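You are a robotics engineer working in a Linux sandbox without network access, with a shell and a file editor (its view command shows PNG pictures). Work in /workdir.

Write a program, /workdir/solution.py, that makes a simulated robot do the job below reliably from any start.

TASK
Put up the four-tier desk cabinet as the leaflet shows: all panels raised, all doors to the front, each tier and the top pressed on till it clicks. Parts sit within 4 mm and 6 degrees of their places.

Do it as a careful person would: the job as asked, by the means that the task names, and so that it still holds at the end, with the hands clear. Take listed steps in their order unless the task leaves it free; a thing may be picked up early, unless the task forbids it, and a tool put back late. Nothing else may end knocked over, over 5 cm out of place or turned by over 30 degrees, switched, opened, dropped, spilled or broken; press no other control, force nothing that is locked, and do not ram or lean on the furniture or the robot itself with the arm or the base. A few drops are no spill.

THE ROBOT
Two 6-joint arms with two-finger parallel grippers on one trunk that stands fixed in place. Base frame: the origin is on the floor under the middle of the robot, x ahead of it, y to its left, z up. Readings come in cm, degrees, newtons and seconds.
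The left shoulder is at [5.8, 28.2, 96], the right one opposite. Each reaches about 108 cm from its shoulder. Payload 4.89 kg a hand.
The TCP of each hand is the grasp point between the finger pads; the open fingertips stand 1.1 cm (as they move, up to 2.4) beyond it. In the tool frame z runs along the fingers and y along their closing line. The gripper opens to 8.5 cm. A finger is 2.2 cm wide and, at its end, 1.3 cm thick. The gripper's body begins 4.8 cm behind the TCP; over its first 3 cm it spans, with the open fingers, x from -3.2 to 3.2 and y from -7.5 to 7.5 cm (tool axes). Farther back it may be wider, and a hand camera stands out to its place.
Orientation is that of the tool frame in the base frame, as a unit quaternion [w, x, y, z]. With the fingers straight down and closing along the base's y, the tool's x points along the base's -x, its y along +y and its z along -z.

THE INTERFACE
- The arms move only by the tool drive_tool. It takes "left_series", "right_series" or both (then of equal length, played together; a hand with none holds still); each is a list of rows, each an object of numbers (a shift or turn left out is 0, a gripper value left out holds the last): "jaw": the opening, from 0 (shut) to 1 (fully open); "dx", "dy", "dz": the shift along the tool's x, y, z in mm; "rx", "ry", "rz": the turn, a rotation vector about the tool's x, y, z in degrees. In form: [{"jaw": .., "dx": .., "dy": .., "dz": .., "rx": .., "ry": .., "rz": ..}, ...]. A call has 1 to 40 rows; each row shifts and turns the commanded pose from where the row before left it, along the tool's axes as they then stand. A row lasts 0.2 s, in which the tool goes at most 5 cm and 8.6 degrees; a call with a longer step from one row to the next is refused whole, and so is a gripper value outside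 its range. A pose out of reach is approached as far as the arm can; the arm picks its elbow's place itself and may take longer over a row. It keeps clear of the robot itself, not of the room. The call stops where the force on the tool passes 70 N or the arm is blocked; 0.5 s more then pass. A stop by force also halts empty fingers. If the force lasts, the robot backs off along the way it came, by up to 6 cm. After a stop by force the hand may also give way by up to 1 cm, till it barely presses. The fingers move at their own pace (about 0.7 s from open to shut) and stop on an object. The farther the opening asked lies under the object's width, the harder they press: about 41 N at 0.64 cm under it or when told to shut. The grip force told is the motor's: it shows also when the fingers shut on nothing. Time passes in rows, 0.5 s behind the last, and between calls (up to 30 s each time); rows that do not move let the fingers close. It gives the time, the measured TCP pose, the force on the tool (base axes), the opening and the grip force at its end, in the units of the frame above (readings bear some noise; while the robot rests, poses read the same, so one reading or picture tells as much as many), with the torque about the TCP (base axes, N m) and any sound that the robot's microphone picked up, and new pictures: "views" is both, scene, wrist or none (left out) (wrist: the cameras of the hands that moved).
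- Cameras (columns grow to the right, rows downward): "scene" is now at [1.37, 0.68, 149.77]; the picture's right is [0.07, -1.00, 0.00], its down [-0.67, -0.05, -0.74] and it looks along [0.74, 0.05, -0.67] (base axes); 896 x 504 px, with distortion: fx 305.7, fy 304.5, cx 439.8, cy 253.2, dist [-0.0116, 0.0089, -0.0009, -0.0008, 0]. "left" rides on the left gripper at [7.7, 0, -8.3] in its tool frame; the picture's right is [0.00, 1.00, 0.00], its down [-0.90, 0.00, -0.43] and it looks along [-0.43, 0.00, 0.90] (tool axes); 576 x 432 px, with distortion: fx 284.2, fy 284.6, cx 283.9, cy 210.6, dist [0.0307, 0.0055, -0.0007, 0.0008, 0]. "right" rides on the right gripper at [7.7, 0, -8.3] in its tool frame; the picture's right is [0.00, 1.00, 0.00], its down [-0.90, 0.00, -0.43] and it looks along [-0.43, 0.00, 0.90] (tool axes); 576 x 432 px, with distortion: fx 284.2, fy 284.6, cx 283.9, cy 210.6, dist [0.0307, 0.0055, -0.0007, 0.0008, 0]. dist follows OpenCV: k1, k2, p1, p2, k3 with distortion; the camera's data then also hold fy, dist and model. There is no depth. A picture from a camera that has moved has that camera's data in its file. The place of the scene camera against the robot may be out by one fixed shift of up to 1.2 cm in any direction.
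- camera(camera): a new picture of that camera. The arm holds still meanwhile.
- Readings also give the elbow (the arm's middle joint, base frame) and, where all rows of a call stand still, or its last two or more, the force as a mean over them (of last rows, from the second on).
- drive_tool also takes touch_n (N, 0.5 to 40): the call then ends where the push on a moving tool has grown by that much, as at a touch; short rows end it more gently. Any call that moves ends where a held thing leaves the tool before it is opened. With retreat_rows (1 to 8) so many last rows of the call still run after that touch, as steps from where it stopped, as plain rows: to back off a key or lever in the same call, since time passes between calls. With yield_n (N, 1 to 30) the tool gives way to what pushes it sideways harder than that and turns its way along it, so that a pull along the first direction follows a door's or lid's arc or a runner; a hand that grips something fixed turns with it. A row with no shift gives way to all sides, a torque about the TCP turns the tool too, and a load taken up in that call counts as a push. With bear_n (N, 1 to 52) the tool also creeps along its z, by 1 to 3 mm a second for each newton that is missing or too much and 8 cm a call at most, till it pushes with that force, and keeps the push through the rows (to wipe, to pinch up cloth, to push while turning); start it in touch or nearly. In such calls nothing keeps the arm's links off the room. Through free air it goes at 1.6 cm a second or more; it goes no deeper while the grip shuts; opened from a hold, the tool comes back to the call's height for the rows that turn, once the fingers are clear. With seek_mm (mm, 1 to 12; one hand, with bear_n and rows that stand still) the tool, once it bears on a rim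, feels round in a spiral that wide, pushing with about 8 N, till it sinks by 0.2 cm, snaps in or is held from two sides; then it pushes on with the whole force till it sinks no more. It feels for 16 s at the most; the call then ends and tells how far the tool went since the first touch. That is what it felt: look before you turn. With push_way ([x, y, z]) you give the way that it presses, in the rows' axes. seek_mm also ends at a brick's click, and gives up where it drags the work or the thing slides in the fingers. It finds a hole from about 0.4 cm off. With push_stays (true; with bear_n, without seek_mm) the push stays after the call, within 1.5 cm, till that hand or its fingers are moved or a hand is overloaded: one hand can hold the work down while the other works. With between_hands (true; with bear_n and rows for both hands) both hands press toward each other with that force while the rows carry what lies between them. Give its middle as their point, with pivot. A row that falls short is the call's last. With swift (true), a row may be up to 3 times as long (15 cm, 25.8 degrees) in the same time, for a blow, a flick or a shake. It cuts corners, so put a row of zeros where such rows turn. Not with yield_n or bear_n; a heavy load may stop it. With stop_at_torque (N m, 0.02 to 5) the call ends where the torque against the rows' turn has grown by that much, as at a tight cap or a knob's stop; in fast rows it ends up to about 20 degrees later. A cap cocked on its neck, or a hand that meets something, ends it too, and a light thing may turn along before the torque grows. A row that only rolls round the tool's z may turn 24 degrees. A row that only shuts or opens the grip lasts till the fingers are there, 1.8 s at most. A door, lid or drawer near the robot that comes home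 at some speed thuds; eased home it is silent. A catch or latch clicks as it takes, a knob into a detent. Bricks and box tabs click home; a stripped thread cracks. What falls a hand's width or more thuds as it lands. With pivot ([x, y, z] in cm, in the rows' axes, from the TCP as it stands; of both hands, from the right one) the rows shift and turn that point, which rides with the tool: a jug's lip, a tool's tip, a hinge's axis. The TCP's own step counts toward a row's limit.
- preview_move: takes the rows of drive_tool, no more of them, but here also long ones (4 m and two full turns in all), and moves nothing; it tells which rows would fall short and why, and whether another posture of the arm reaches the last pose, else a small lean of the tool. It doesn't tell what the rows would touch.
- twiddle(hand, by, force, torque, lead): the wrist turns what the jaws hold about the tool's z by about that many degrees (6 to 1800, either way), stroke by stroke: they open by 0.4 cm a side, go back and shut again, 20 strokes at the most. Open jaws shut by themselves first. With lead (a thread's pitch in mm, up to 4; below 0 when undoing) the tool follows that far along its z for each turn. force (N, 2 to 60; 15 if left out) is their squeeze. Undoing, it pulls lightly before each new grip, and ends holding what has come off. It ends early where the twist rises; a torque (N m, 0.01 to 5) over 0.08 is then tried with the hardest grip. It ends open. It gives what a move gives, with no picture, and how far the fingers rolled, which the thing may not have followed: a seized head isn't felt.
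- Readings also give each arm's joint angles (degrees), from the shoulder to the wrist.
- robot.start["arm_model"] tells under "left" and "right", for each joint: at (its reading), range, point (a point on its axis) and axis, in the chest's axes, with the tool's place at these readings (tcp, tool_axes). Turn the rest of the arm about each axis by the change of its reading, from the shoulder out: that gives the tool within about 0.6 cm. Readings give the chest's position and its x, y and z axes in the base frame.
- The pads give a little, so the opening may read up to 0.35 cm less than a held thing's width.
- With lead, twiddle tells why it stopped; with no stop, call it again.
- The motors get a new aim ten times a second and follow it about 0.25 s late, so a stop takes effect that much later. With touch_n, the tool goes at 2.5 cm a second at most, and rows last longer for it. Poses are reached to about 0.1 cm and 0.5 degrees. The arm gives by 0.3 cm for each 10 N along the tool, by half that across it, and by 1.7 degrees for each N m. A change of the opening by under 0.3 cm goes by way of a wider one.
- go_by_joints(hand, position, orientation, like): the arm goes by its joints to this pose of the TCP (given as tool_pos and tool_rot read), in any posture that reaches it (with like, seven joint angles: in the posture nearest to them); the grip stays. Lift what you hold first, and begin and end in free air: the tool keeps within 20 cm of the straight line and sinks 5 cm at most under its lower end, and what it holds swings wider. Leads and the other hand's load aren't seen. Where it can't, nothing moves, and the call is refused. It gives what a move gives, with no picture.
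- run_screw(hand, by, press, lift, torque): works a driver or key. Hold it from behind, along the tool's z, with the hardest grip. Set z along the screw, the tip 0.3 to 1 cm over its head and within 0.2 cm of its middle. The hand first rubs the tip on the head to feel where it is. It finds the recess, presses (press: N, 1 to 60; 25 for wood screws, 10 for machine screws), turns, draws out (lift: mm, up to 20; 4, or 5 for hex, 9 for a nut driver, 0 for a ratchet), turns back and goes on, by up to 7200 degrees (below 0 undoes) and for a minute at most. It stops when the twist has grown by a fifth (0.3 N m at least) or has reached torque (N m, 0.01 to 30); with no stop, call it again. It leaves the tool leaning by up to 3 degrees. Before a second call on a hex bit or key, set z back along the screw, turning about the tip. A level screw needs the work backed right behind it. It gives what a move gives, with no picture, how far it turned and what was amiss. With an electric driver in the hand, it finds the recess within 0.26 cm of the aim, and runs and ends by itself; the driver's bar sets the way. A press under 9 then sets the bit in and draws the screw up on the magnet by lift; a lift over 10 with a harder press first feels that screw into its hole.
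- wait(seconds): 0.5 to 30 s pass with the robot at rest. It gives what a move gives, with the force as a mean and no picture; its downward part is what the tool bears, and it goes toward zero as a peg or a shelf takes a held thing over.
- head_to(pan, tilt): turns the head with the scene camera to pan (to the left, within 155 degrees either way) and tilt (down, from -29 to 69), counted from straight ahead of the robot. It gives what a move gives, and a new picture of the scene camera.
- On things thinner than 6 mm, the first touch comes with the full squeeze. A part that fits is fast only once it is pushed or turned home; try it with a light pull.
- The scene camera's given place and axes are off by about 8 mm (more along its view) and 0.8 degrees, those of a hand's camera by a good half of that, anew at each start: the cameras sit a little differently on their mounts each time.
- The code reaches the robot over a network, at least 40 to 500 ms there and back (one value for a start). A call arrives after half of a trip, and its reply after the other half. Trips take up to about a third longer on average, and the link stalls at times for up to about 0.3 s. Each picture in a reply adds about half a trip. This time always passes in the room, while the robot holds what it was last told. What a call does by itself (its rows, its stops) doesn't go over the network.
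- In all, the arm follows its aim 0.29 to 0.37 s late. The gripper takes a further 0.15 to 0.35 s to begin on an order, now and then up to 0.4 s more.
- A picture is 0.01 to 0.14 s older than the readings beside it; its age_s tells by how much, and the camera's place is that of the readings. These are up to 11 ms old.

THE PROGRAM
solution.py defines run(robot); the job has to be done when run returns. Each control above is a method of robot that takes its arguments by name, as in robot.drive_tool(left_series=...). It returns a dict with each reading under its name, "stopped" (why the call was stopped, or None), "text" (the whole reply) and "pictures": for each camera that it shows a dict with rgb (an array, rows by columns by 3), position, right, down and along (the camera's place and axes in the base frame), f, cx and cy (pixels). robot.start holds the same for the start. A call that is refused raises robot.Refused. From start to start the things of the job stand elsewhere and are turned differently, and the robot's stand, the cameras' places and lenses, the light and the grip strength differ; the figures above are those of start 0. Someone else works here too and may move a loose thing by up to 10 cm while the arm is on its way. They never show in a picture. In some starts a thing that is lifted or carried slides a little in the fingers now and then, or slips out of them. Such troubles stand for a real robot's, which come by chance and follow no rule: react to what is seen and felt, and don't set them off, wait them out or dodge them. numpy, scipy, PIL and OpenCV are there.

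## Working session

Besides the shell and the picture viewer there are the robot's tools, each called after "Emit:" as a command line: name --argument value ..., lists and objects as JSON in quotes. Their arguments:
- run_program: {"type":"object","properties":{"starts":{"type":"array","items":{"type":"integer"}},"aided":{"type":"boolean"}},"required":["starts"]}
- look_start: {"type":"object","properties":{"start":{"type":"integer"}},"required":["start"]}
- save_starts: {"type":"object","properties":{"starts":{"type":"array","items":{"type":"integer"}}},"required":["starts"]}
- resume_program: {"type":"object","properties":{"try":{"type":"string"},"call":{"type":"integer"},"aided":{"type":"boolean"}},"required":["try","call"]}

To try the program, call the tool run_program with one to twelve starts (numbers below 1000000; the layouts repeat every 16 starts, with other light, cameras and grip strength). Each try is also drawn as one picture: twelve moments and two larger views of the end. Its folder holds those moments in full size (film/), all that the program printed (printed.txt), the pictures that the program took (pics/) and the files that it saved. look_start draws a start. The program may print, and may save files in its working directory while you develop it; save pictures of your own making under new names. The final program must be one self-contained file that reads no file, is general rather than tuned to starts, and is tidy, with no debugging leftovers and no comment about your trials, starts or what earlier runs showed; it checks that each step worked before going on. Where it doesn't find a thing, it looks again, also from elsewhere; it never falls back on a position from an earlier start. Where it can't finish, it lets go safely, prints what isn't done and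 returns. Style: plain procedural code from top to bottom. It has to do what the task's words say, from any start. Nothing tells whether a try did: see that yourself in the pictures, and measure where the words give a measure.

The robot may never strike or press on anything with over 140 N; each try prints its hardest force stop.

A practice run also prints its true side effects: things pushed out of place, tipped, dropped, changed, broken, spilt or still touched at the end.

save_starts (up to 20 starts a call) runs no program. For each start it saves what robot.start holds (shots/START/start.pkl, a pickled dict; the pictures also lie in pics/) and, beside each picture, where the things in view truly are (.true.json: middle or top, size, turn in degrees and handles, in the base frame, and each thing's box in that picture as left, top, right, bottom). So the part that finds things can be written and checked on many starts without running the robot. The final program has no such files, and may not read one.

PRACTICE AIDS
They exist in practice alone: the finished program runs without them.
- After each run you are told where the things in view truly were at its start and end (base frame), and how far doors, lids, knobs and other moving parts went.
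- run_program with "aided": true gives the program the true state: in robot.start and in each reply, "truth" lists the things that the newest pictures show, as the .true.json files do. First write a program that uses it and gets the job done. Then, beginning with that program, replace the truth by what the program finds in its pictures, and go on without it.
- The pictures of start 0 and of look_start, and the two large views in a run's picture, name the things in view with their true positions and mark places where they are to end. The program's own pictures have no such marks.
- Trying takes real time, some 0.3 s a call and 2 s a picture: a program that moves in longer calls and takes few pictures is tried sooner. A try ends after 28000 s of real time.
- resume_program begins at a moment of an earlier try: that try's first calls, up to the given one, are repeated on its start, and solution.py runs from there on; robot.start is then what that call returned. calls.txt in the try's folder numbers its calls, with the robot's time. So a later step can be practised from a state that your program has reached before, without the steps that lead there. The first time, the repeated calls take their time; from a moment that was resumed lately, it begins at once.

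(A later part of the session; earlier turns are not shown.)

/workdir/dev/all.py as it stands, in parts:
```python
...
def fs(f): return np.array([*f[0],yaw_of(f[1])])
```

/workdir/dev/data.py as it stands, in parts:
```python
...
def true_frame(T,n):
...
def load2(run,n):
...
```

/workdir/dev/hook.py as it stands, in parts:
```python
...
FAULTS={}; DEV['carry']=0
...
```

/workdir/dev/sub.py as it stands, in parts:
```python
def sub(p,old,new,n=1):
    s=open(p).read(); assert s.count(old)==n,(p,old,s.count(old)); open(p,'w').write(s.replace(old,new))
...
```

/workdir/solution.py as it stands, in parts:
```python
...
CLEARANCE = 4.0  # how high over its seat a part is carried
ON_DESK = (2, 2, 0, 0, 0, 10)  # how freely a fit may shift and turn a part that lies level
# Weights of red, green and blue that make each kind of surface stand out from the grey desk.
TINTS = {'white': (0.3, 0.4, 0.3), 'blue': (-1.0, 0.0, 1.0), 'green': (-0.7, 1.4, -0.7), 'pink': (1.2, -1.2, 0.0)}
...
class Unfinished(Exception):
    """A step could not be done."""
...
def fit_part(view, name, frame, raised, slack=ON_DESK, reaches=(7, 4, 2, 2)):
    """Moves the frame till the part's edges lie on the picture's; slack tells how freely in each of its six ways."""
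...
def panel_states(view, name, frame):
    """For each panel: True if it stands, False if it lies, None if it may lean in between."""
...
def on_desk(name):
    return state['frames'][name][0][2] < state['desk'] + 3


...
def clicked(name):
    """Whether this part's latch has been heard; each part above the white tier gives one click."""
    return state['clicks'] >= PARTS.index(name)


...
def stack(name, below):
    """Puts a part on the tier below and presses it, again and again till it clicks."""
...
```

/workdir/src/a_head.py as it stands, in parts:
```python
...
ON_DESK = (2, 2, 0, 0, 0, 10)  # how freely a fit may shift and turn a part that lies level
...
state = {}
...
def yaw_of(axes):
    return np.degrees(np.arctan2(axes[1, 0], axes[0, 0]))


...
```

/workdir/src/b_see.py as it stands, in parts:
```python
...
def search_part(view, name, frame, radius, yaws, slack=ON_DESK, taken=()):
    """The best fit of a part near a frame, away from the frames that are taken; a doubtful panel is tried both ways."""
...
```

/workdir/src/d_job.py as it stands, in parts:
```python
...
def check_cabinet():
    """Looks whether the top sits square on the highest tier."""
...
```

```bash
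cd /workdir; cat src/d_job.py
```

```text
# ---------------------------------------------------------------- looking

def look(hand):
    reply = state['robot'].camera(camera=hand)
    listen(reply)
    return make_view(hand, reply['pictures'][hand], tool_pose(hand), opening_of(hand))


def aim(target, distance, lean, spin):
    """The tool's pose at which its camera has the target in the clear part of the picture."""
    axes = tool_axes(SQUARE, lean, spin)
    return target - distance * axes @ turn(LEFTWARD, -22) @ UP - axes @ CAMERA_ON_TOOL, axes


def look_at(hand, target, distance, spin=0):
    """A view of the target, as steep as the arm's reach and the parts allow."""
    for twist, farther, lean in product((0, -20, 20, -40, 40), (0, 5), (0, 5, 10, 15, 20, 26, 32)):
        pose = aim(target, distance + farther, lean, spin + twist)
        if reach_left(hand, pose) > 1.5 and room_left(pose, OPEN) > 2.5 and free_way(hand, pose, OPEN):
            return look(hand) if travel(hand, pose, OPEN) else None
    return None


def parts_in(views):
    """Frames of the folded parts in these views. The clearest colour claims its place first, the white parts last."""
    frames = {}
    for kind in 3 * [TIERS[1:]] + [('white',), ('top',)]:
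        yaws = np.arange(-88, 90, 4) if kind == ('top',) else np.arange(-48, 49, 4)
        fits = []
        for view, name in product(views, [name for name in kind if name not in frames]):
            middle = level(view['position'][0] + 25, view['position'][1], state['desk'], 0)
            fits.append((*search_part(view, name, middle, 32, yaws, (2, 2, 1, 0, 0, 10), frames.values()), name))
        frame, share, name = best_of(fits)
        if share < 0.66:
            break
        frames[name] = level(*frame[0][:2], state['desk'], yaw_of(frame[1]))
    return frames


def survey():
    """Finds all parts from above; returns each hand's view."""
    for x, y, height in ((60, 20, 48), (68, 12, 46), (56, 30, 52), (72, 26, 42)):
        views = {}
        for hand, s in SIDE.items():
            camera = np.array([x, s * y, state['desk'] + height])
            travel(hand, (camera - FINGERS_DOWN @ CAMERA_ON_TOOL, FINGERS_DOWN), OPEN)
            views[hand] = look(hand)
        frames = parts_in(views.values())
        if len(frames) == len(PARTS):
            state['frames'] = frames
            return views
    raise Unfinished('the parts were not all found')


def measure_desk(views):
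    """Sees where the desk ends and feels how high it is."""
    frames = list(state['frames'].values())
    bounds = {hand: desk_bounds(view, frames) for hand, view in views.items()}
    nearest = min(origin[0] for origin, _ in frames) - HALF[0]
    state['front'] = np.clip(max(front for front, _ in bounds.values()), nearest - 6, nearest)
    state['ends'] = bounds['right'][1], bounds['left'][1]
    spots = grid(state['front'] + np.arange(5, 16), np.arange(state['ends'][0] + 5, state['ends'][1] - 5))
    x, y = spots[distance_to(spots, frames).argmax()]
    hand = 'left' if y > 0 else 'right'
    pose = np.array([x, y, state['desk'] + fingertip(0)]), FINGERS_DOWN
    if not travel(hand, raised_by(pose, 8), 0) or feel_to(hand, raised_by(pose, -4), 3, 0.3):
        raise Unfinished('the desk was not felt')
    state['desk'] = tool_pose(hand)[0][2] - fingertip(0)
    drive(hand, [raised_by(pose, 10)])
    for origin, _ in frames:
        origin[2] = state['desk']


def calibrate(hand, overview):
    """Looks at the parts from several sides to learn how the camera sits; tells whether the views agree."""
    s, frames = SIDE[hand], state['frames']
    near = min(TIERS, key=lambda name: frames[name][0][0] - s * frames[name][0][1])
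    views = [overview] + [look_at(hand, frames[name][0], distance, spin)
                          for name, distance, spin in ((near, 30, -80 * s), (near, 30, 80 * s), ('white', 27, 0))]
    if any(view is None for view in views):
        return False
    for _ in range(2):
        sightings = sightings_in(views, search=True)
        if len(sightings) < 4:
            return False
        solve_mount(hand, sightings)
    return all(any(name == near for _, name, _ in sightings_in([view], search=False)) for view in views[:3])


def prepare():
    """Finds the parts, the desk and how each camera sits."""
    pending = list(SIDE)
    for attempt in range(4):
        views = survey()
        if attempt == 0:
            measure_desk(views)
        pending = [hand for hand in pending if not calibrate(hand, views[hand])]
        if not pending:
            return
        state['mount'].update({hand: np.zeros(6) for hand in pending})
    raise Unfinished('the cameras gave no views that agree')


def panel_states(view, name, frame):
    """For each panel: True if it stands, False if it lies, None if it may lean in between."""
    states = dict(state['raised'][name])
    for panel, believed in states.items():
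        lying, standing = (support(find_edges(view, frame, panel_edges(name, panel, up), 2)) for up in (False, True))
        if max(lying, standing) > 0.4:
            states[panel] = bool(standing > lying)
        elif believed and standing < 0.15:
            states[panel] = None
    return states


def recognise(view, name, radius):
    """The part's frame and panels in this view, with how well they fit."""
    frame = state['frames'][name]
    others = [other for key, other in state['frames'].items() if key != name and abs(other[0][2] - frame[0][2]) < 3]
    fit, _ = search_part(view, name, frame, radius, yaw_of(frame[1]) + np.arange(-88, 89, 4), taken=others)
    states = panel_states(view, name, fit)
    fit, share = fit_part(view, name, fit, states)
    return fit, states, share


def locate(hand, name, views=ALL_VIEWS):
    """Measures a part from close by; if it is not where it was, looks for it from farther off and from the sides."""
    for distance, spin in views:
        for _ in range(3):
            frame = state['frames'][name]
            view = look_at(hand, frame[0], distance, spin)
            if view is None:
                break
            fit, states, share = recognise(view, name, 12 if distance < 30 else 24)
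            if share < 0.55:
                break
            state['frames'][name] = fit
            if distance < 30 and np.linalg.norm(fit[0] - frame[0]) < 2.5:
                state['raised'][name] = states
                return fit
            distance, spin = 27, 0
    raise Unfinished('the %s part was not found' % name)


# ---------------------------------------------------------------- raising the panels

def panel_plan(hand, panel):
    """Tool axes in the tier's frame, the slant of the grip on the tab, how far that is lifted, the slant of the push."""
    if panel == 'back':
        return FINGERS_DOWN, 47, 68, 20
    if panel == 'front':
        return FINGERS_DOWN, 20, 68, 0
    return tool_axes(SQUARE, 0, -90 * SIDE[hand]), 25 if panel == hand else 36, 56, 8


def tab_pose(hand, panel, angle):
    """The tool's pose in the tier's frame as it holds the ends of a panel's tab, with the panel at this angle."""
    upright, slant, _, _ = panel_plan(hand, panel)
    hinge, along, out, pivot = panel_axes(panel, angle)
    distance, width, _, _ = PANELS[panel]['tab']
    axes = turn(pivot, angle - slant) @ upright
    flank = axes[:, 0] * np.sign(upright[:, 0] @ PANELS[panel]['inward'])
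    held = hinge + distance * along + out + 0.1 * min(1, angle / 20) * UP
    return held + (0.4 - fingertip(width)) * axes[:, 2] - 0.7 * flank, axes


def push_pose(hand, panel, angle, short=0.0):
    """The tool's pose in the tier's frame as the shut fingers touch the inside of a panel's edge."""
    upright, _, _, slant = panel_plan(hand, panel)
    hinge, along, out, pivot = panel_axes(panel, angle)
    inward = np.array(PANELS[panel]['inward'], float)
    axes = turn(pivot, -slant) @ upright
    flank = axes[:, 0] * np.sign(axes[:, 0] @ inward)
    edge = hinge + PANELS[panel]['length'] * along - 0.17 * out
    return edge + 1.1 * flank - 1.4 * axes[:, 2] + short * inward, axes


def working_margin(hand, name, frame):
    """How much reach and room the hand has to spare for the panels that still lie, with the tier at this frame."""
    margin = 10.0
    for panel, up in state['raised'][name].items():
        if not up:
            lift = panel_plan(hand, panel)[2]
            for local in (tab_pose(hand, panel, 0), tab_pose(hand, panel, lift), push_pose(hand, panel, 85)):
                pose = placed(frame, local)
                margin = min(margin, reach_left(hand, pose), room_left(pose, 4.4, [name]) - 1)
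    return margin


def push_panel(hand, frame, panel):
    """Pushes a half-raised panel on till it snaps upright."""
    first = panel_plan(hand, panel)[2] - 10
    start = placed(frame, push_pose(hand, panel, first, 0.6))
    now = tool_pose(hand)
    axes = frame[1] @ FINGERS_DOWN if panel == 'back' else now[1]
    height = frame[0][2] + 13
    clear = now[0] + 2.4 * (now[1][:, 2] - axes[:, 2])
    drive(hand, [(np.append(clear[:2], max(height, clear[2])), axes)])
    drive(hand, 3 * [(np.append(start[0][:2], height), start[1])], 0)
    if feel_to(hand, start, 6):
        drive(hand, [placed(frame, push_pose(hand, panel, angle)) for angle in np.linspace(first, 85, 10)])
        drive(hand, [placed(frame, push_pose(hand, panel, 85, 0.8))])
    drive(hand, [raised_by(tool_pose(hand), 5)])


def raise_panel(hand, name, panel):
    """Lifts a lying panel by its tab till it stays, then pushes it upright; a leaning one is only pushed."""
    frame, states = state['frames'][name], state['raised'][name]
    width = PANELS[panel]['tab'][1]
    if states[panel] is None:
        if travel(hand, raised_by(placed(frame, push_pose(hand, panel, 60)), 6), 0):
            push_panel(hand, frame, panel)
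            states[panel] = True
    elif take(hand, placed(frame, tab_pose(hand, panel, 0)), width, width + 1.6, 9, width - 0.5):
        lift = panel_plan(hand, panel)[2]
        drive(hand, [placed(frame, tab_pose(hand, panel, angle)) for angle in np.linspace(0, lift, 14)[1:]])
        states[panel] = None
        set_fingers(hand, width + 1.4)
        push_panel(hand, frame, panel)


# ---------------------------------------------------------------- moving the parts on the desk

def on_desk(name):
    return state['frames'][name][0][2] < state['desk'] + 3


def gaps_to_others(name, middles, yaws):
    """Least gap from the part, at these middles and yaws, to the other parts on the desk."""
    return np.min([gap_between(middles, yaws, other) - (0 if folded(key) else TAB_REACH)
                   for key, other in state['frames'].items() if key != name and on_desk(key)], 0)


def free_place(name, x, y, gap=2.5):
    """The frame nearest to x, y at which the part stands square, on the desk and apart from the others."""
    spots = grid(np.arange(state['front'] + HALF[0] + 1, state['front'] + 32, 0.5),
                 np.arange(state['ends'][0] + HALF[1] + 0.5, state['ends'][1] - HALF[1] - 0.5, 0.5))
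    crowding = np.maximum(gap - gaps_to_others(name, spots, np.zeros(len(spots))), 0)
    cost = np.hypot(2 * (spots[:, 0] - x), spots[:, 1] - y) + 30 * crowding
    return level(*spots[cost.argmin()], state['desk'], 0)


def sliding_way(name, goal):
    """Frames by which the part slides to the goal, keeping off the others and off the desk's back."""
    first, last = (np.array([*frame[0][:2], yaw_of(frame[1])]) for frame in (state['frames'][name], goal))
    low, high = np.minimum(first, last), np.maximum(first, last)
    vias = grid(np.linspace(max(low[0] - 4, state['front'] + 6), high[0], 9), np.linspace(low[1] - 8, high[1] + 8, 17),
                np.linspace(low[2], high[2], 5))[:, None]
    shares = np.linspace(0, 1, 13)[:, None]
    paths = np.concatenate([first + shares * (vias - first), vias + shares[1:] * (last - vias)], 1)
    lengths = np.linalg.norm(np.diff(paths, axis=1) * [1, 1, 0.2], axis=2)
    inside = np.minimum(paths[..., 1] - state['ends'][0], state['ends'][1] - paths[..., 1]) - 6
    gaps = np.minimum(gaps_to_others(name, paths, paths[..., 2]), inside)[:, 1:]
    x, y, yaw = vias[(lengths * (1 + 3 * np.maximum(2.5 - gaps, 0) ** 2)).sum(1).argmin(), 0]
    return [level(x, y, state['desk'], yaw), goal]


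def side_tab_grip(side, lean):
    """The tool's pose in a folded tier's frame as it holds a side panel's tab across its thickness."""
    axes = tool_axes(SQUARE, lean)
    return np.array([0, 5.0 * SIDE[side], 2.2 + 1.1 * np.sin(np.radians(lean))]) - fingertip(0) * axes[:, 2], axes


def wall_grip(side, lean):
    """The tool's pose in a tier's frame as it holds a raised side panel, in front of the tab."""
    axes = tool_axes(SQUARE, lean)
    return np.array([-2.9, 9.45 * SIDE[side], 4.0]) - fingertip(0) * axes[:, 2], axes


def slide(hand, name, goal):
    """Slides a tier over the desk to the goal."""
    frame = state['frames'][name]
    way = [frame] + sliding_way(name, goal)
    standing = state['raised'][name][hand]

    def margin(grip):
        poses = [placed(stop, grip) for stop in way]
        return min(min(3, reach_left(hand, pose), room_left(pose, 2.4, [name])) for pose in poses)

    grip = max([(wall_grip if standing else side_tab_grip)(hand, lean) for lean in (15, 22, 30, 38, 45)], key=margin)
    if take(hand, placed(frame, grip), 0.47, 2.4, 7 if standing else 4):
        stops = [stop for a, b in zip(way, way[1:]) for stop in between(a, b, 1.5, 3.0)]
        drive(hand, [raised_by(placed(stop, grip), 0.15) for stop in [frame] + stops])
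        origin, axes = held_frame(hand, grip)
        state['frames'][name] = level(*origin[:2], state['desk'], yaw_of(axes))
        let_go(hand)


def slide_till_there(hand, name, goal):
    for _ in range(6):
        distance, angle = distance_and_angle(locate(hand, name), goal)
        if distance < 1.0 and angle < 3:
            return
        slide(hand, name, goal)
    raise Unfinished('the %s tier could not be moved into place' % name)


def unfold(hand, name):
    """Raises the sides, then the back and the door frame, looking before and after each."""
    s = SIDE[hand]
    for _ in range(24):
        frame = locate(hand, name)
        lying = [panel for panel in (OTHER[hand], hand, 'back', 'front') if not state['raised'][name][panel]]
        aside = 22 if name == 'white' else max(s * state['frames']['white'][0][1] + 35, 24)
        bench = free_place(name, state['front'], s * aside)
        cramped = working_margin(hand, name, frame) < min(1.0, working_margin(hand, name, bench) - 1.0)
        if state['raised'][name][hand] is None:
            raise_panel(hand, name, hand)
        elif cramped or abs(yaw_of(frame[1])) > 12:
            slide(hand, name, bench)
        elif lying:
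            raise_panel(hand, name, lying[0])
        else:
            return
    raise Unfinished('the panels of the %s tier are not all raised' % name)


def build_base():
    """Unfolds the white tier where an arm reaches all of it, and puts it back square."""
    x, y, _ = state['frames']['white'][0]
    hand = 'left' if sum(state['ends']) > 0 else 'right'
    for name in TIERS[1:]:
        if gap_between(np.array([state['front'] + 9, 22.0 * SIDE[hand]]), 0.0, state['frames'][name]) < 2:
            slide_till_there(hand, name, free_place(name, state['front'], 46 * SIDE[hand]))
    unfold(hand, 'white')
    slide_till_there(hand, 'white', free_place('white', np.clip(state['front'] + 12, x - 2.5, x), y, gap=1.0))


# ---------------------------------------------------------------- stacking

def clicked(name):
    """Whether this part's latch has been heard; each part above the white tier gives one click."""
    return state['clicks'] >= PARTS.index(name)


def see_held(hand, name, expected):
    """The held part's frame in the tool's axes, near the expected one, and how well it fits."""
    view = look(hand)
    slack = (0.1, 0.1, 0.3, 1, 0.5, 0.5) if name == 'top' else (0.25, 0.15, 0.25, 0.5, 1, 0.5)
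    fit, share = fit_part(view, name, placed(view['tool'], expected), state['raised'][name], slack, (12, 6, 3, 2))
    return relative(view['tool'], fit), share


def carry(hand, grip, stops):
    """Moves the held part from frame to frame; tells whether the fingers still hold it."""
    stops = [stop for a, b in zip([held_frame(hand, grip)] + stops, stops) for stop in between(a, b, 3.5, 5.0)]
    drive(hand, [placed(stop, grip) for stop in stops])
    return holding(hand)


def bring_over(hand, name, grip, beside, target):
    """Lifts the held part beside the stack and brings it over it; stops if it no longer sits in the fingers as taken."""
    seen, first_share = see_held(hand, name, relative(grip, BASE))
    low = [raised_by(stop, 2.5) for stop in [state['frames'][name]] + sliding_way(name, beside)]
    for stops in (low + [raised_by(beside, target[0][2] + CLEARANCE - beside[0][2])], [raised_by(target, CLEARANCE)]):
        if not carry(hand, grip, stops):
            return False
        now, share = see_held(hand, name, seen)
        distance, angle = distance_and_angle(seen, now)
        if share < 0.55 * first_share or distance > 0.3 or angle > 1.6:
            return False
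    return True


def take_back(hand, grip, beside):
    """Lifts the held part off the stack and brings it over the desk."""
    above = raised_by(held_frame(hand, grip), CLEARANCE)
    if holding(hand):
        carry(hand, grip, [above, raised_by(beside, above[0][2] - beside[0][2])])


def seat(hand, name, grip, target):
    """Lowers the held part till it sinks into its seat, feeling round if it rests on the walls."""
    for du, dv in ((0, 0), (0.3, 0), (-0.3, 0), (0, 0.3), (0, -0.3)):
        pose = placed(shifted(target, np.array([du, dv, 0, 0, 0, 0])), grip)
        if not feel_to(hand, raised_by(pose, 1.1), 4):
            break
        settle(hand, raised_by(pose, 1.1))
        touched = not feel_to(hand, raised_by(pose, -0.8), 4, 0.15)
        height = tool_pose(hand)[0][2] - pose[0][2]
        if clicked(name) or touched and height < 0.24:
            return True
        if not holding(hand):
            break
        drive(hand, [raised_by(tool_pose(hand), 1.1 - height)])
    return False


def press_till_click(hand, name):
    for force in (8, 14, 20):
        if not clicked(name):
            press_down(hand, force)


def press_home(hand, name):
    """Presses on the middle of a seated part, with shut fingers, till it clicks."""
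    origin, axes = state['frames'][name]
    middle = origin + (HANDLE[2] if name == 'top' else FLOOR) * UP
    for lean in (5, 10, 15):
        tool = tool_axes(axes, lean)
        pose = middle - fingertip(0) * tool[:, 2], tool
        if reach_left(hand, raised_by(pose, 9)) > 1:
            break
    if travel(hand, raised_by(pose, 9), 0):
        if feel_to(hand, raised_by(pose, 1), 4) and not feel_to(hand, raised_by(pose, -0.6), 4, 0.2):
            press_till_click(hand, name)
        drive(hand, [raised_by(pose, 9)])


def set_down(hand, name, grip, target):
    """Lowers the part straight onto the stack or the desk and lets go; it may have fallen, so it is sought from afar."""
    origin, axes = held_frame(hand, grip)
    over_stack = np.linalg.norm((origin - target[0])[:2]) < 9
    place = level(*origin[:2], target[0][2] if over_stack else state['desk'], yaw_of(axes))
    if holding(hand) and (origin[2] < place[0][2] + 6 or carry(hand, grip, [raised_by(place, 5.5)])):
        feel_to(hand, placed(raised_by(place, -1), grip), 4, 0.3)
    state['frames'][name] = place
    let_go(hand)
    locate(hand, name, FAR_VIEWS)


def put_on(hand, name, grip, target):
    """Seats the held part on the stack. One that slides in the fingers is set down; one that does not fit is taken back."""
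    grip = grip_as_taken(hand, state['frames'][name], grip)
    beside = free_place(name, target[0][0], target[0][1] + 29 * SIDE[hand], gap=4.5)
    if not on_desk(name):
        take_back(hand, grip, beside)
    elif bring_over(hand, name, grip, beside, target):
        if seat(hand, name, grip, target):
            state['frames'][name] = target
            if name == 'top':
                press_till_click(hand, name)
            let_go(hand)
            return
        take_back(hand, grip, beside)
    set_down(hand, name, grip, target)


def handle_grip(spin, lean):
    """The tool's pose in the top's frame as it holds the handle: by its ends with no spin, else across it."""
    axes = tool_axes(SQUARE, lean, spin)
    width = 2 * HANDLE[0 if spin else 1]
    return (1.15 + 1.1 * abs(np.sin(np.radians(lean)))) * UP - fingertip(width) * axes[:, 2], axes, width


def plan_top(hand, target, rank):
    """Of the top's two like frames and its grips, those with which the arm best reaches both it and the target."""
    origin, axes = state['frames']['top']
    plans = []
    for half_turn, spin, lean in product((0, 180), (-90, 0, 90), range(-40, 41, 10)):
        frame = origin, axes @ turn(UP, half_turn)
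        *grip, width = handle_grip(spin, lean)
        pose, swing = placed(frame, grip), yaw_of(frame[1])
        if abs(swing) < 110 and abs(swing + spin) < 115:
            stretched = pose, raised_by(pose, 6), raised_by(placed(target, grip), CLEARANCE)
            margin = min(2.5, room_left(pose, width + 1, ['top']), *(reach_left(hand, stop) for stop in stretched))
            plans.append((3 * margin + 3 * (spin != 0) - 0.03 * abs(lean) - 0.01 * abs(swing), frame, grip, width))
    return sorted(plans, key=lambda plan: -plan[0])[rank][1:]


def off_seat(name, target):
    """How far the part is from the target, and how far it is turned; the top may lie either way round."""
    distance, angle = distance_and_angle(state['frames'][name], target)
    return distance, min(angle, 180 - angle) if name == 'top' else angle


def measure_seat(hand, below):
    """Measures the highest tier of the stack, and so the whole stack; returns the frame of the next part."""
    frame = locate(hand, below)
    for depth, name in enumerate(TIERS[TIERS.index(below)::-1]):
        state['frames'][name] = raised_by(frame, -depth * PITCH)
    return raised_by(frame, PITCH)


def stack(name, below):
    """Puts a part on the tier below and presses it, again and again till it clicks."""
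    misses = 0
    for _ in range(14):
        if on_desk(name):
            hand = 'left' if state['frames'][name][0][1] > state['frames'][below][0][1] else 'right'
            if name != 'top':
                unfold(hand, name)
            target = measure_seat(hand, below)
        frame = locate(hand, name)
        if name == 'top':
            frame, grip, width = plan_top(hand, target, misses % 4)
            state['frames'][name] = frame
        else:
            grip, width = wall_grip(hand, 15), 0.44
        if take(hand, placed(frame, grip), width, min(width + 2, OPEN), 4 if name == 'top' else 7):
            put_on(hand, name, grip, target)
        else:
            misses += 1
        distance, angle = off_seat(name, target)
        if not clicked(name) and distance < 0.5 and angle < 4:
            press_home(hand, name)
        if clicked(name):
            return
    raise Unfinished('the %s part is not on' % name)


def check_cabinet():
    """Looks whether the top sits square on the highest tier."""
    target = raised_by(state['frames'][TIERS[-1]], PITCH)
    locate('right', 'top')
    distance, angle = off_seat('top', target)
    if distance > 0.4 or angle > 6:
        raise Unfinished('the top seems to sit %.1f cm and %.0f degrees off its place' % (distance, angle))


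def release(hand):
    """Sets down whatever the hand still grips."""
    if holding(hand) and state['reading'][hand + '_finger_force'] > 10:
        feel_to(hand, raised_by(tool_pose(hand), -40), 4)
        let_go(hand)


def run(robot):
    state.update(robot=robot, reading=robot.start, desk=DESK_HEIGHT, clicks=0, frames={},
                 mount={hand: np.zeros(6) for hand in SIDE},
                 raised={name: {} if name == 'top' else dict.fromkeys(PANELS, False) for name in PARTS})
    try:
        prepare()
        build_base()
        for below, name in zip(PARTS, PARTS[1:]):
            stack(name, below)
        check_cabinet()
        print('The cabinet is up.')
    except (Unfinished, robot.Refused) as reason:
        print('Not finished: %s. Not yet on: %s.' % (reason, ', '.join(PARTS[state['clicks'] + 1:]) or 'nothing'))
        for hand in SIDE:
            release(hand)
    for hand in SIDE:
        park(hand)
```

```bash
cd /workdir; cat dev/hook.py; cat dev/all.py; cat dev/t17.py; cat dev/resume.py; cat dev/build.sh; cat dev/t22.py
```

```text
# ---- development wrapper
import pickle
np.set_printoptions(precision=2, suppress=True, linewidth=200)
LOG=open('log.txt','w'); DEV={'n':0,'truth':{}}
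def log(*a): print('%.0f'%state['reading']['clock'],*a,file=LOG,flush=True)
def tname(n): return 'desk cabinet top' if n=='top' else n+' desk tier'
def true_frame(T,n):
    t=T.get(tname(n))
    if t is None: return None
    c=np.array(t['centre'][:2]); yaw=t['yaw']+90
    p=[T.get(tname(n)+' '+k) for k in ('left side panel','right side panel')]
    if all(p):
        d=np.array(p[0]['pivot'])-p[1]['pivot']; y2=np.degrees(np.arctan2(-d[0],d[1])); yaw=np.clip(y2,yaw-.5,yaw+.5)
        c=(c+np.array(p[0]['pivot'][:2])+p[1]['pivot'][:2])/3
    return level(*c,t['centre'][2]-(1.3 if n=='top' else 1.2),yaw)
def true_angles(T,n):
    return {k:(T.get(tname(n)+' '+m) or {}).get('now',-1) for k,m in dict(left='left side panel',right='right side panel',back='back panel',front='door frame',ld='left door',rd='right door').items()}
def fs(f): return np.array([*f[0],yaw_of(f[1])])
class Spy:
    def __init__(s,r): s.r=r; s.start=r.start; s.Refused=r.Refused; s.calls=0
    def camera(s,camera):
        r=s.r.camera(camera=camera); s.calls+=1; DEV['truth']={t['name']:t for t in r.get('truth') or []}
        pic={k:v for k,v in r['pictures'][camera].items() if k!='rgb'}
        pickle.dump(dict(pic=pic,png=cv2.imencode('.png',r['pictures'][camera]['rgb'][:,:,::-1])[1],truth=r.get('truth') or [],hand=camera,state={k:v for k,v in state['reading'].items() if k not in('pictures','truth')},
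            own={k:v for k,v in state.items() if k not in('robot','reading')}),open('%03d.pkl'%s.calls,'wb'))
        for l in r['text'].split('\n'):
            if 'heard' in l: log('  cam',l)
        return r
    def drive_tool(s,**k):
        r=s.r.drive_tool(**k); s.calls+=1; h='left' if 'left_series' in k else 'right'
        extra=[l[:130] for l in r['text'].split('\n') if not l.startswith(('left_','right_','chest','head pan','clock','truth','left joints','right joints'))]
        log('   #%d'%s.calls,h[0],len(k[h+'_series']),{a:b for a,b in k.items() if a in('touch_n','bear_n')} or '',np.array(r[h+'_tool_pos']),'F',r[h+'_wrist_force'],'op',r[h+'_opening'],*extra)
        return r
def traced(f):
    def g(*a,**k):
        log(f.__name__,*[fs(x) if isinstance(x,(tuple,list)) else x for x in a if isinstance(x,(str,int,float,tuple,list))])
        r=f(*a,**k)
        if r is not None and not isinstance(r,dict): log(' ->',f.__name__,fs(r) if isinstance(r,tuple) else r)
        return r
    return g
for _n in 'survey calibrate raise_panel slide take seat press_home take_back put_on set_down bring_over stack check_cabinet unfold build_base'.split():
    if _n in globals(): globals()[_n]=traced(globals()[_n])
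_recognise=recognise
def recognise(view,name,radius):
    frame=state['frames'][name]
    fit,states,share=_recognise(view,name,radius)
    t=true_frame(DEV['truth'],name); ang=true_angles(DEV['truth'],name)
    log('SEE #%d'%state['robot'].calls,name,fs(fit),'%.2f'%share,''.join({True:'U',False:'f',None:'?'}[v] for v in states.values()),
        *(['err',fs(fit)-fs(t),[round(a) for a in ang.values()]] if t else []))
    if CHEAT and t and name!='top' and max(ang.values())>5:
        return (np.append(t[0][:2],frame[0][2]),t[1]),{p:True if ang[p]>87 else False if ang[p]<5 else None for p in PANELS},1.0
    return fit,states,share
_see_held=see_held
def see_held(hand,name,expected):
    seen,share=_see_held(hand,name,expected)
    d=relative(expected,seen); t=DEV['truth'].get(tname(name)) or {}
    log('HELD #%d'%state['robot'].calls,name,'%.2f'%share,d[0],Rotation.from_matrix(d[1]).as_rotvec(degrees=True),'expected',fs(placed(tool_pose(hand),expected)),'true',t.get('centre'),t.get('yaw'),t.get('tilt'))
    return seen,share
FAULTS={}; DEV['carry']=0
_carry=carry
def carry(hand,grip,stops):
    DEV['carry']+=1; f=FAULTS.get(DEV['carry'])
    if f is None: return _carry(hand,grip,stops)
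    path=[s for a,b in zip([held_frame(hand,grip)]+stops,stops) for s in between(a,b,1.,2.)]
    path=path[:max(1,int(round(f*len(path))))]
    drive(hand,[placed(s,grip) for s in path[2::3]+path[-1:]]); log('DROP at',fs(held_frame(hand,grip)))
    set_fingers(hand,min(OPEN,opening_of(hand)+0.35)); send(hand,[{}]*3)
    if DEV.get('up'): drive(hand,[raised_by(tool_pose(hand),1.)])
    set_fingers(hand,0)
    return holding(hand)
_run=run
def run(robot):
    state['reading']=robot.start
    _run(Spy(robot)); log('END',state['clicks'],state['desk'],state.get('front'),state.get('ends'),state['mount'])
exec(open('/workdir/dev/data.py').read()); exec(open('/workdir/src/c_move.py').read()); exec(open('/workdir/src/d_job.py').read())
def restore(run,n):
    v=load2(run,n); state['reading']=pickle.load(open('/workdir/runs/%s/%03d.pkl'%(run,n),'rb'))['state']; return v
def fs(f): return np.array([*f[0],yaw_of(f[1])])
exec(open('/workdir/dev/data.py').read())
ims=[]
for a in sys.argv[1:]:
    run,k,n=a.split(':'); v=load2(run,int(k)); t=true_frame(v['truth'],n) or state['frames'][n]
    up={p:a>45 for p,a in true_angles(v['truth'],n).items()} if n!='top' else {}
    f,sh=fit_part(v,n,t,up); print(a,sh,err(f,t))
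    ims.append(draw(v,[(n,f,up)],2.2,(400,290)))
sheet(ims,2)
"""usage: resume.py run n cheat < body   -> solution.py that starts with the state saved at camera call n"""
import sys,pickle,base64,subprocess,textwrap
run,n,cheat=sys.argv[1:4]
own=pickle.load(open('/workdir/runs/%s/%03d.pkl'%(run,int(n)),'rb'))['own']
subprocess.run(['sh','/workdir/dev/build.sh',cheat],check=True)
body=textwrap.indent(sys.stdin.read(),'    ')
open('/workdir/solution.py','a').write('''
import base64
def run(robot):
    state.update(pickle.loads(base64.b64decode(%r)))
    state['robot']=Spy(robot); state['robot'].calls=%d
    state['reading']=robot.start
    state['reading']=robot.wait(seconds=0.5); state['robot'].calls+=1
%s
'''%(base64.b64encode(pickle.dumps(own)),int(n),body))
cd /workdir
cat src/a_head.py src/b_see.py src/c_move.py src/d_job.py > solution.py
if [ "$1" != "" ]; then cat dev/hook.py >> solution.py; echo "CHEAT=$1" >> solution.py; fi
python -m py_compile solution.py
"""stress: recognise with perturbed believed frames. usage: t22.py seed amount runs..."""
exec(open('/workdir/dev/all.py').read())
import time
rng=np.random.default_rng(int(sys.argv[1])); amount=float(sys.argv[2]); n=bad=low=0; t0=time.time(); shares=[]
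for run in sys.argv[3:]:
  for r in sorted(glob.glob('/workdir/runs/'+run)):
    r=r.split('/')[-1]
    for k,name in sees(r):
        if r=='018_start8' and k>372: continue
        try: v=load2(r,k)
        except Exception as e: continue
        t=true_frame(v['truth'],name)
        if t is None: continue
        ang=true_angles(v['truth'],name); f=state['frames'][name]
        d=rng.uniform(-1,1,3)*[amount,amount,2.5*amount]
        state['frames'][name]=level(t[0][0]+d[0],t[0][1]+d[1],f[0][2],yaw_of(t[1])+d[2])
        bel=''.join({True:'U',False:'f',None:'?'}[x] for x in state['raised'][name].values())
        fit,st,sh=recognise(v,name,12); e=err(fit,t); n+=1
        s=''.join({True:'U',False:'f',None:'?'}[x] for x in st.values())
        wrong=name!='top' and any(c!=('U' if a>85 else 'f' if a<5 else '?') for c,a in zip(s,ang.values()))
        if max(abs(e[:2]))>.25 or abs(e[2])>1 or wrong or sh<.62:
            bad+=1; print(r,k,name,bel,'->',s,'%.2f'%sh,e,[round(a) for a in ang.values()],d,flush=True)
        else: shares.append(sh)
print(n,'bad',bad,'time',round(time.time()-t0),np.percentile(shares,[0,1,5,25,50]))
```

```bash
cd /workdir; python - <<'E'
import cv2,numpy as np
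ims=[cv2.imread(f'runs/022_start6/pics/{n}_left.png') for n in (399,401,403,405)]
cv2.imwrite('pics/m2.png',np.vstack([np.hstack(ims[:2]),np.hstack(ims[2:])]))
E
```

```text
(no output)
```

View /workdir/pics/m2.png

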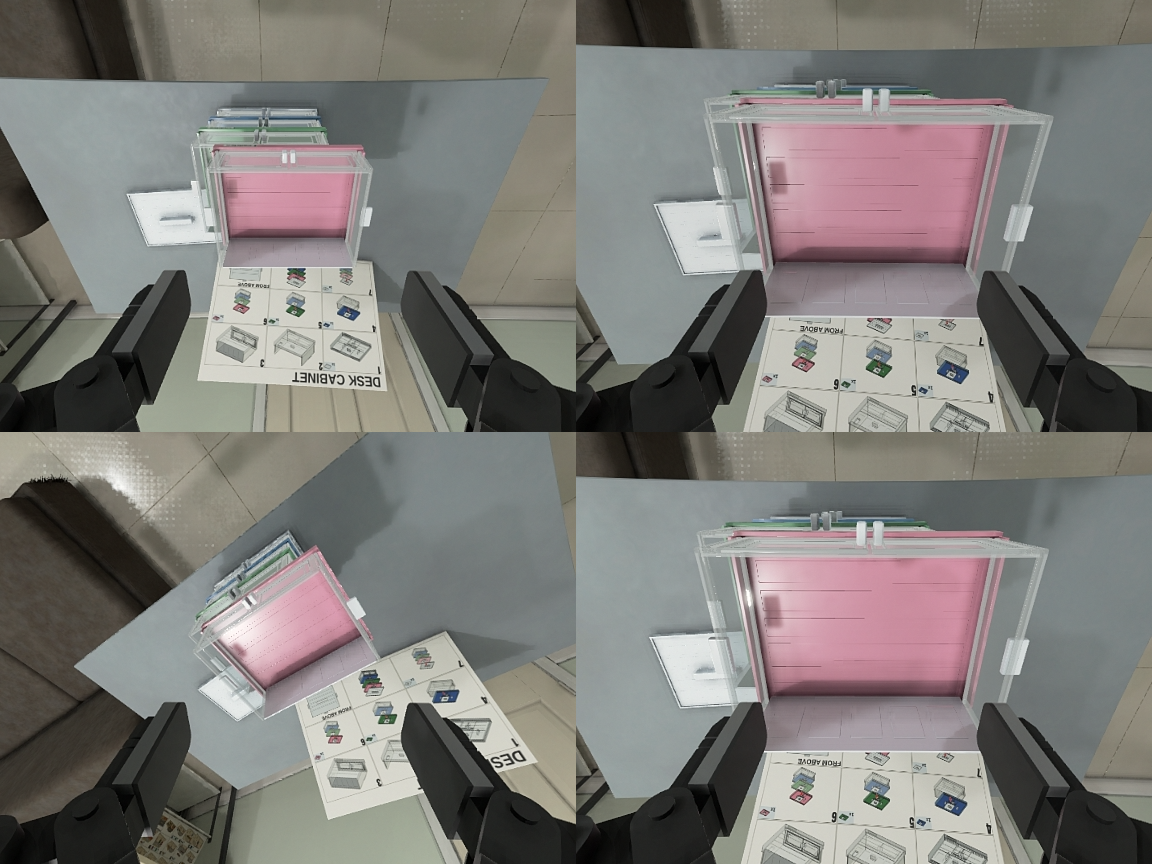

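```bash
cd /workdir; cat dev/data.py | head -70; cat > dev/t30.py <<'E'
exec(open('/workdir/dev/all.py').read())
for k in (349,351,353,355,357,359,361,363):
    v=load2('022_start6',k); t=true_frame(v['truth'],'pink'); f=state['frames']['pink']
    for slack in [ON_DESK,(2,2,.5,0,0,10),(2,2,.5,1,1,10),(2,2,1,2,2,10)]:
        fit,sh=search_part(v,'pink',f,12,yaw_of(f[1])+np.arange(-88,89,4),slack)
        print(k,slack,'%.2f'%sh,fs(fit)-fs(t),np.degrees(np.arccos(fit[1][2,2])).round(2))
E
python dev/t30.py
```

```text
import pickle, sys, glob
exec(open('/workdir/src/a_head.py').read()); exec(open('/workdir/src/b_see.py').read())
np.set_printoptions(precision=2, suppress=True, linewidth=200)
FLAT=FOLDED=dict.fromkeys(PANELS,False); state['raised']={n:{} if n=='top' else dict(FOLDED) for n in PARTS}; state['desk']=74.0
state['mount']={'left':np.zeros(6),'right':np.zeros(6)}
def tname(n): return 'desk cabinet top' if n=='top' else n+' desk tier'
def load(f,hand=None):
    d=pickle.load(open(f,'rb')); st=d['state']
    if hand is None: hand=min(SIDE,key=lambda h:np.linalg.norm(np.array(st[h+'_tool_pos'])-d['pic']['position']))
    q=st[hand+'_tool_rot']
    v=make_view(hand,d['pic'],(np.array(st[hand+'_tool_pos']),Rotation.from_quat([*q[1:],q[0]]).as_matrix()),st[hand+'_opening'])
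    v['truth']={t['name']:t for t in d['truth']}; v['file']=f
    return v
def true_frame(T,n):
    t=T.get(tname(n))
    if t is None: return None
    c=np.array(t['centre'][:2]); yaw=t['yaw']+90
    p=[T.get(tname(n)+' '+k) for k in ('left side panel','right side panel')]
    if all(p):
        d=np.array(p[0]['pivot'])-p[1]['pivot']; y2=np.degrees(np.arctan2(-d[0],d[1])); yaw=np.clip(y2,yaw-.5,yaw+.5)
        c=(c+np.array(p[0]['pivot'][:2])+p[1]['pivot'][:2])/3
    return level(*c,t['centre'][2]-(1.3 if n=='top' else 1.2),yaw)
def true_angles(T,n):
    return {k:(T.get(tname(n)+' '+m) or {}).get('now',0) for k,m in dict(left='left side panel',right='right side panel',back='back panel',front='door frame').items()}
def draw(v,items,s=3,box=None):
    im=cv2.resize(v['rgb'][:,:,::-1],None,fx=s,fy=s,interpolation=cv2.INTER_CUBIC)
    allp=[]
    for n,fr,ang in items:
        f=find_edges(v,fr,part_edges(v,n,fr,ang),2)
        if not len(f['local']): continue
        px=project(v,fr[0]+f['local']@fr[1].T); allp.append(px)
        for p,w,o in zip(px,f['weight'],f['offset']):
            cv2.circle(im,tuple(np.round(((p+.5)*s-.5)*16).astype(int)),24,(0,200,0) if w>.5 and abs(o)<1.2 else (0,0,255),-1,cv2.LINE_AA,4)
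    if box is not None:
        c=np.vstack(allp).mean(0); x0=int(np.clip(c[0]-box[0]/2,0,576-box[0])); y0=int(np.clip(c[1]-box[1]/2,0,432-box[1]))
        im=im[int(y0*s):int(y0*s)+int(box[1]*s),int(x0*s):int(x0*s)+int(box[0]*s)]
    return im
def sheet(ims,cols,name='/workdir/pics/m1.png'):
    ims=ims+[np.zeros_like(ims[0])]*(-len(ims)%cols)
    cv2.imwrite(name,np.vstack([np.hstack(ims[i:i+cols]) for i in range(0,len(ims),cols)]))
def load2(run,n):
    d=pickle.load(open('/workdir/runs/%s/%03d.pkl'%(run,n),'rb')); h=d['hand']; st=d['state']; q=st[h+'_tool_rot']
    if 'rgb' in d['pic']: pic=d['pic']
    elif 'png' in d: pic=dict(d['pic'],rgb=cv2.imdecode(d['png'],1)[:,:,::-1].copy())
    else:
        ks=sorted(glob.glob('/workdir/runs/%s/[0-9]*.pkl'%run)); ps=[p for p in sorted(glob.glob('/workdir/runs/%s/pics/*.png'%run)) if '/000_' not in p]
        p=ps[ks.index('/workdir/runs/%s/%03d.pkl'%(run,n))]; assert h in p
        pic=dict(d['pic'],rgb=cv2.imread(p)[:,:,::-1].copy())
    v=make_view(h,pic,(np.array(st[h+'_tool_pos']),Rotation.from_quat([*q[1:],q[0]]).as_matrix()),st[h+'_opening'])
    v['truth']={t['name']:t for t in d['truth']}; v['own']=d['own']; state.update(d['own'])
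    return v
def sees(run):
    return [(int(l.split()[2][1:]),l.split()[3]) for l in open('/workdir/runs/%s/log.txt'%run) if ' SEE ' in l]
def err(fr,t): return np.append((fr[0]-t[0])[:2],(yaw_of(fr[1])-yaw_of(t[1])+90)%180-90)
349 (2, 2, 0, 0, 0, 10) 0.77 [ 0.4   0.06 -0.4   0.64] 0.0
349 (2, 2, 0.5, 0, 0, 10) 0.92 [ 0.08 -0.    0.09  0.06] 0.0
349 (2, 2, 0.5, 1, 1, 10) 0.93 [ 0.11 -0.01  0.07  0.01] 0.34
349 (2, 2, 1, 2, 2, 10) 0.93 [ 0.1  -0.01  0.07  0.01] 0.34
351 (2, 2, 0, 0, 0, 10) 0.34 [ 0.5   0.16 -0.4   0.61] 0.0
351 (2, 2, 0.5, 0, 0, 10) 0.86 [ 0.09 -0.02  0.06 -0.01] 0.0
351 (2, 2, 0.5, 1, 1, 10) 0.85 [ 0.1  -0.01  0.05 -0.03] 0.25
351 (2, 2, 1, 2, 2, 10) 0.86 [ 0.1  -0.01  0.05 -0.03] 0.26
353 (2, 2, 0, 0, 0, 10) 0.66 [ 0.36 -0.05 -0.4   0.36] 0.0
353 (2, 2, 0.5, 0, 0, 10) 0.78 [0.05 0.03 0.11 0.08] 0.0
353 (2, 2, 0.5, 1, 1, 10) 0.79 [0.09 0.01 0.07 0.04] 0.38
353 (2, 2, 1, 2, 2, 10) 0.79 [0.09 0.01 0.07 0.04] 0.39
355 (2, 2, 0, 0, 0, 10) 0.36 [ 0.43 -0.16 -0.4   0.01] 0.0
355 (2, 2, 0.5, 0, 0, 10) 0.82 [0.09 0.01 0.04 0.05] 0.0
355 (2, 2, 0.5, 1, 1, 10) 0.84 [0.1  0.01 0.03 0.03] 0.27
355 (2, 2, 1, 2, 2, 10) 0.84 [0.1  0.01 0.03 0.03] 0.27
357 (2, 2, 0, 0, 0, 10) 0.83 [ 0.44  0.24 -0.4   0.43] 0.0
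357 (2, 2, 0.5, 0, 0, 10) 0.85 [ 0.12 -0.    0.01  0.14] 0.0
357 (2, 2, 0.5, 1, 1, 10) 0.86 [ 0.1  -0.02  0.05 -0.15] 0.75
357 (2, 2, 1, 2, 2, 10) 0.86 [ 0.09 -0.03  0.06 -0.16] 0.77
359 (2, 2, 0, 0, 0, 10) 0.36 [ 0.56 -0.18 -0.4  -0.08] 0.0
359 (2, 2, 0.5, 0, 0, 10) 0.81 [ 0.12 -0.    0.05  0.  ] 0.0
359 (2, 2, 0.5, 1, 1, 10) 0.84 [ 0.14  0.01  0.03 -0.04] 0.45
359 (2, 2, 1, 2, 2, 10) 0.84 [ 0.14  0.01  0.03 -0.04] 0.46
361 (2, 2, 0, 0, 0, 10) 0.87 [ 0.38  0.03 -0.4   0.43] 0.0
361 (2, 2, 0.5, 0, 0, 10) 0.89 [ 0.04 -0.01  0.1   0.03] 0.0
361 (2, 2, 0.5, 1, 1, 10) 0.89 [ 0.07 -0.03  0.08 -0.02] 0.36
361 (2, 2, 1, 2, 2, 10) 0.89 [ 0.07 -0.03  0.08 -0.03] 0.37
363 (2, 2, 0, 0, 0, 10) 0.38 [ 0.19  0.13 -0.4   0.55] 0.0
363 (2, 2, 0.5, 0, 0, 10) 0.82 [ 0.09 -0.01  0.07  0.06] 0.0
363 (2, 2, 0.5, 1, 1, 10) 0.84 [ 0.1  -0.    0.06  0.05] 0.32
363 (2, 2, 1, 2, 2, 10) 0.84 [ 0.1  -0.    0.06  0.05] 0.33
```

```bash
cd /workdir; cat dev/sub.py; tail -22 solution.py | cut -c1-200; python - <<'E'
exec(open('dev/sub.py').read())
sub(A,"""ON_DESK = (2, 2, 0, 0, 0, 10)  # how freely a fit may shift and turn a part that lies level
""","""# How freely a fit may shift and turn a part that lies level at a known height, and one that lies loose on the stack.
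LEVEL, LOOSE = (2, 2, 0, 0, 0, 10), (2, 2, 1, 2, 2, 10)
""")
s=open(B).read().replace('ON_DESK','LEVEL'); open(B,'w').write(s)
sub(D,"""    fit, _ = search_part(view, name, frame, radius, yaw_of(frame[1]) + np.arange(-88, 89, 4), taken=others)
    states = panel_states(view, name, fit)
    fit, share = fit_part(view, name, fit, states)
""","""    slack = LEVEL if on_desk(name) or clicked(name) else LOOSE
    fit, _ = search_part(view, name, frame, radius, yaw_of(frame[1]) + np.arange(-88, 89, 4), slack, others)
    states = panel_states(view, name, fit)
    fit, share = fit_part(view, name, fit, states, slack)
""")
sub(D,"""        if clicked(name):
            return
    raise Unfinished('the %s part is not on' % name)""","""        if clicked(name):
            state['frames'][name] = target
            return
    raise Unfinished('the %s part is not on' % name)""")
E
grep -n "ON_DESK" -r src dev/*.py | head
```

```text
def sub(p,old,new,n=1):
    s=open(p).read(); assert s.count(old)==n,(p,old,s.count(old)); open(p,'w').write(s.replace(old,new))
def swap(p,name,new):
    s=open(p).read(); i=s.index('def %s('%name); j=s.find('\n\n\n',i); j=len(s.rstrip()) if j<0 else j
    open(p,'w').write(s[:i]+new.strip('\n')+s[j:])
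A,B,C,D=['/workdir/src/'+f for f in ('a_head.py','b_see.py','c_move.py','d_job.py')]
    if DEV.get('up'): drive(hand,[raised_by(tool_pose(hand),1.)])
    set_fingers(hand,0)
    return holding(hand)
_run=run
def run(robot):
    state['reading']=robot.start
    _run(Spy(robot)); log('END',state['clicks'],state['desk'],state.get('front'),state.get('ends'),state['mount'])
CHEAT=False

import base64
def run(robot):
    state.update(pickle.loads(base64.b64decode(b'gASVpQQAAAAAAAB9lCiMBGRlc2uUjBZudW1weS5fY29yZS5tdWx0aWFycmF5lIwGc2NhbGFylJOUjAVudW1weZSMBWR0eXBllJOUjAJmOJSJiIeUUpQoSwOMATyUTk5OSv////9K/////0sAdJRiQwg
    state['robot']=Spy(robot); state['robot'].calls=327
    state['reading']=robot.start
    state['reading']=robot.wait(seconds=0.5); state['robot'].calls+=1
    FAULTS.update({2:0.88}); DEV['up']=1
    try:
        stack('pink','green')
        FAULTS.clear(); FAULTS[DEV['carry']+2]=0.8
        stack('top','pink'); check_cabinet(); print('up')
    except Unfinished as e: print(e)

dev/solution_016.py:41:ON_DESK = (2, 2, 0, 0, 0, 10)  # how freely a fit may shift and turn a part that lies level
dev/solution_016.py:262:def fit_part(view, name, frame, raised, slack=ON_DESK, reaches=(7, 4, 2, 2)):
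dev/solution_016.py:315:def search_part(view, name, frame, raised, radius, yaws, slack=ON_DESK, taken=()):
dev/t30.py:4:    for slack in [ON_DESK,(2,2,.5,0,0,10),(2,2,.5,1,1,10),(2,2,1,2,2,10)]:
```

```bash
cd /workdir; python dev/resume.py 018_start6 327 False <<'E'
FAULTS.update({2:0.88}); DEV['up']=1
try:
    stack('pink','green')
    FAULTS.clear(); FAULTS[DEV['carry']+2]=0.8
    stack('top','pink'); check_cabinet(); print('up')
except Unfinished as e: print(e)
E
```

```text
(no output)
```

Emit:
resume_program --try "018_start6" --call 327 --aided true

```text
start 6: the program ran to its end; ended at 1033 s after 119 calls; force stops 0; side effects: none; picture: runs/023_start6/film.png
truly, at the start (base frame, cm): white desk tier middle [76.4, 0.8, 75.2], turned -86.0 degrees; blue desk tier middle [72.6, 25.3, 75.2], turned -83.0 degrees; green desk tier middle [72.7, -22.8, 75.2], turned -83.0 degrees; pink desk tier middle [91.4, 24.1, 75.2], turned -92.0 degrees; desk cabinet top middle [92.1, -22.1, 75.3], turned -86.0 degrees; blue desk tier door frame middle [68.5, 24.8, 75.2], turned to -0.0 degrees (shut 0.0, open 90.0); blue desk tier left door middle [68.4, 28.8, 75.3], turned to -0.0 degrees (shut 0.0, open 95.0); blue desk tier right door middle [69.4, 20.8, 75.3], turned to -0.0 degrees (shut 0.0, open 95.0); green desk tier left door middle [68.6, -19.2, 75.3], turned to -0.0 degrees (shut 0.0, open 95.0); green desk tier door frame middle [68.6, -23.3, 75.2], turned to -0.0 degrees (shut 0.0, open 90.0); blue desk tier left side panel middle [71.9, 31.5, 75.8], turned to -0.0 degrees (shut 0.0, open 90.0); green desk tier right door middle [69.5, -27.2, 75.3], turned to -0.0 degrees (shut 0.0, open 95.0); blue desk tier right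 side panel middle [73.3, 19.1, 75.8], turned to -0.0 degrees (shut 0.0, open 90.0); green desk tier left side panel middle [72.0, -16.6, 75.8], turned to -0.0 degrees (shut 0.0, open 90.0); blue desk tier back panel middle [76.4, 25.7, 75.2], turned to -0.0 degrees (shut 0.0, open 90.0); green desk tier right side panel middle [73.5, -29.0, 75.8], turned to -0.0 degrees (shut 0.0, open 90.0)
truly, at the end (base frame, cm): white desk tier middle [73.6, 1.4, 75.2], turned -90.0 degrees; blue desk tier middle [73.6, 1.4, 82.8], turned -90.0 degrees; green desk tier middle [73.6, 1.4, 90.4], turned -90.0 degrees; pink desk tier middle [73.6, 1.4, 98.0], turned -90.0 degrees; desk cabinet top middle [73.6, 1.4, 105.7], turned -90.0 degrees; pink desk tier left door middle [66.3, 5.4, 101.5], turned to 0.0 degrees (shut 0.0, open 95.0); pink desk tier door frame middle [66.4, 1.4, 101.1], turned to 90.0 degrees (shut 0.0, open 90.0); pink desk tier right door middle [66.3, -2.6, 101.5], turned to 0.0 degrees (shut 0.0, open 95.0); pink desk tier left side panel middle [73.6, 10.9, 101.7], turned to 90.0 degrees (shut 0.0, open 90.0); pink desk tier right side panel middle [73.6, -8.1, 101.7], turned to 90.0 degrees (shut 0.0, open 90.0); pink desk tier back panel middle [80.8, 1.4, 101.4], turned to 90.0 degrees (shut 0.0, open 90.0); green desk tier left door middle [66.3, 5.4, 93.9], turned to 0.0 degrees (shut 0.0, open 95.0); green desk tier right door middle [66.3, -2.6, 93.9], turned to 0.0 degrees (shut 0.0, open 95.0); green desk tier door frame middle [66.4, 1.4, 93.5], turned to 90.0 degrees (shut 0.0, open 90.0); green desk tier left side panel middle [73.6, 10.9, 94.1], turned to 90.0 degrees (shut 0.0, open 90.0); green desk tier right side panel middle [73.6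, -8.1, 94.1], turned to 90.0 degrees (shut 0.0, open 90.0)
truly, parts that move: blue desk tier door frame turns from 0 (shut) to 90 (open) degrees: -0 at the start, -0 to 90 on the way, 90 at the end; blue desk tier left door turns from 0 (shut) to 95 (open) degrees: -0 at the start, -0 to -0 on the way, 0 at the end; blue desk tier right door turns from 0 (shut) to 95 (open) degrees: -0 at the start, -0 to -0 on the way, 0 at the end; green desk tier left door turns from 0 (shut) to 95 (open) degrees: -0 at the start, -0 to -0 on the way, 0 at the end; green desk tier door frame turns from 0 (shut) to 90 (open) degrees: -0 at the start, -0 to 90 on the way, 90 at the end; blue desk tier left side panel turns from 0 (shut) to 90 (open) degrees: -0 at the start, -0 to 90 on the way, 90 at the end; green desk tier right door turns from 0 (shut) to 95 (open) degrees: -0 at the start, -0 to -0 on the way, 0 at the end; blue desk tier right side panel turns from 0 (shut) to 90 (open) degrees: -0 at the start, -0 to 90 on the way, 90 at the end
up
```

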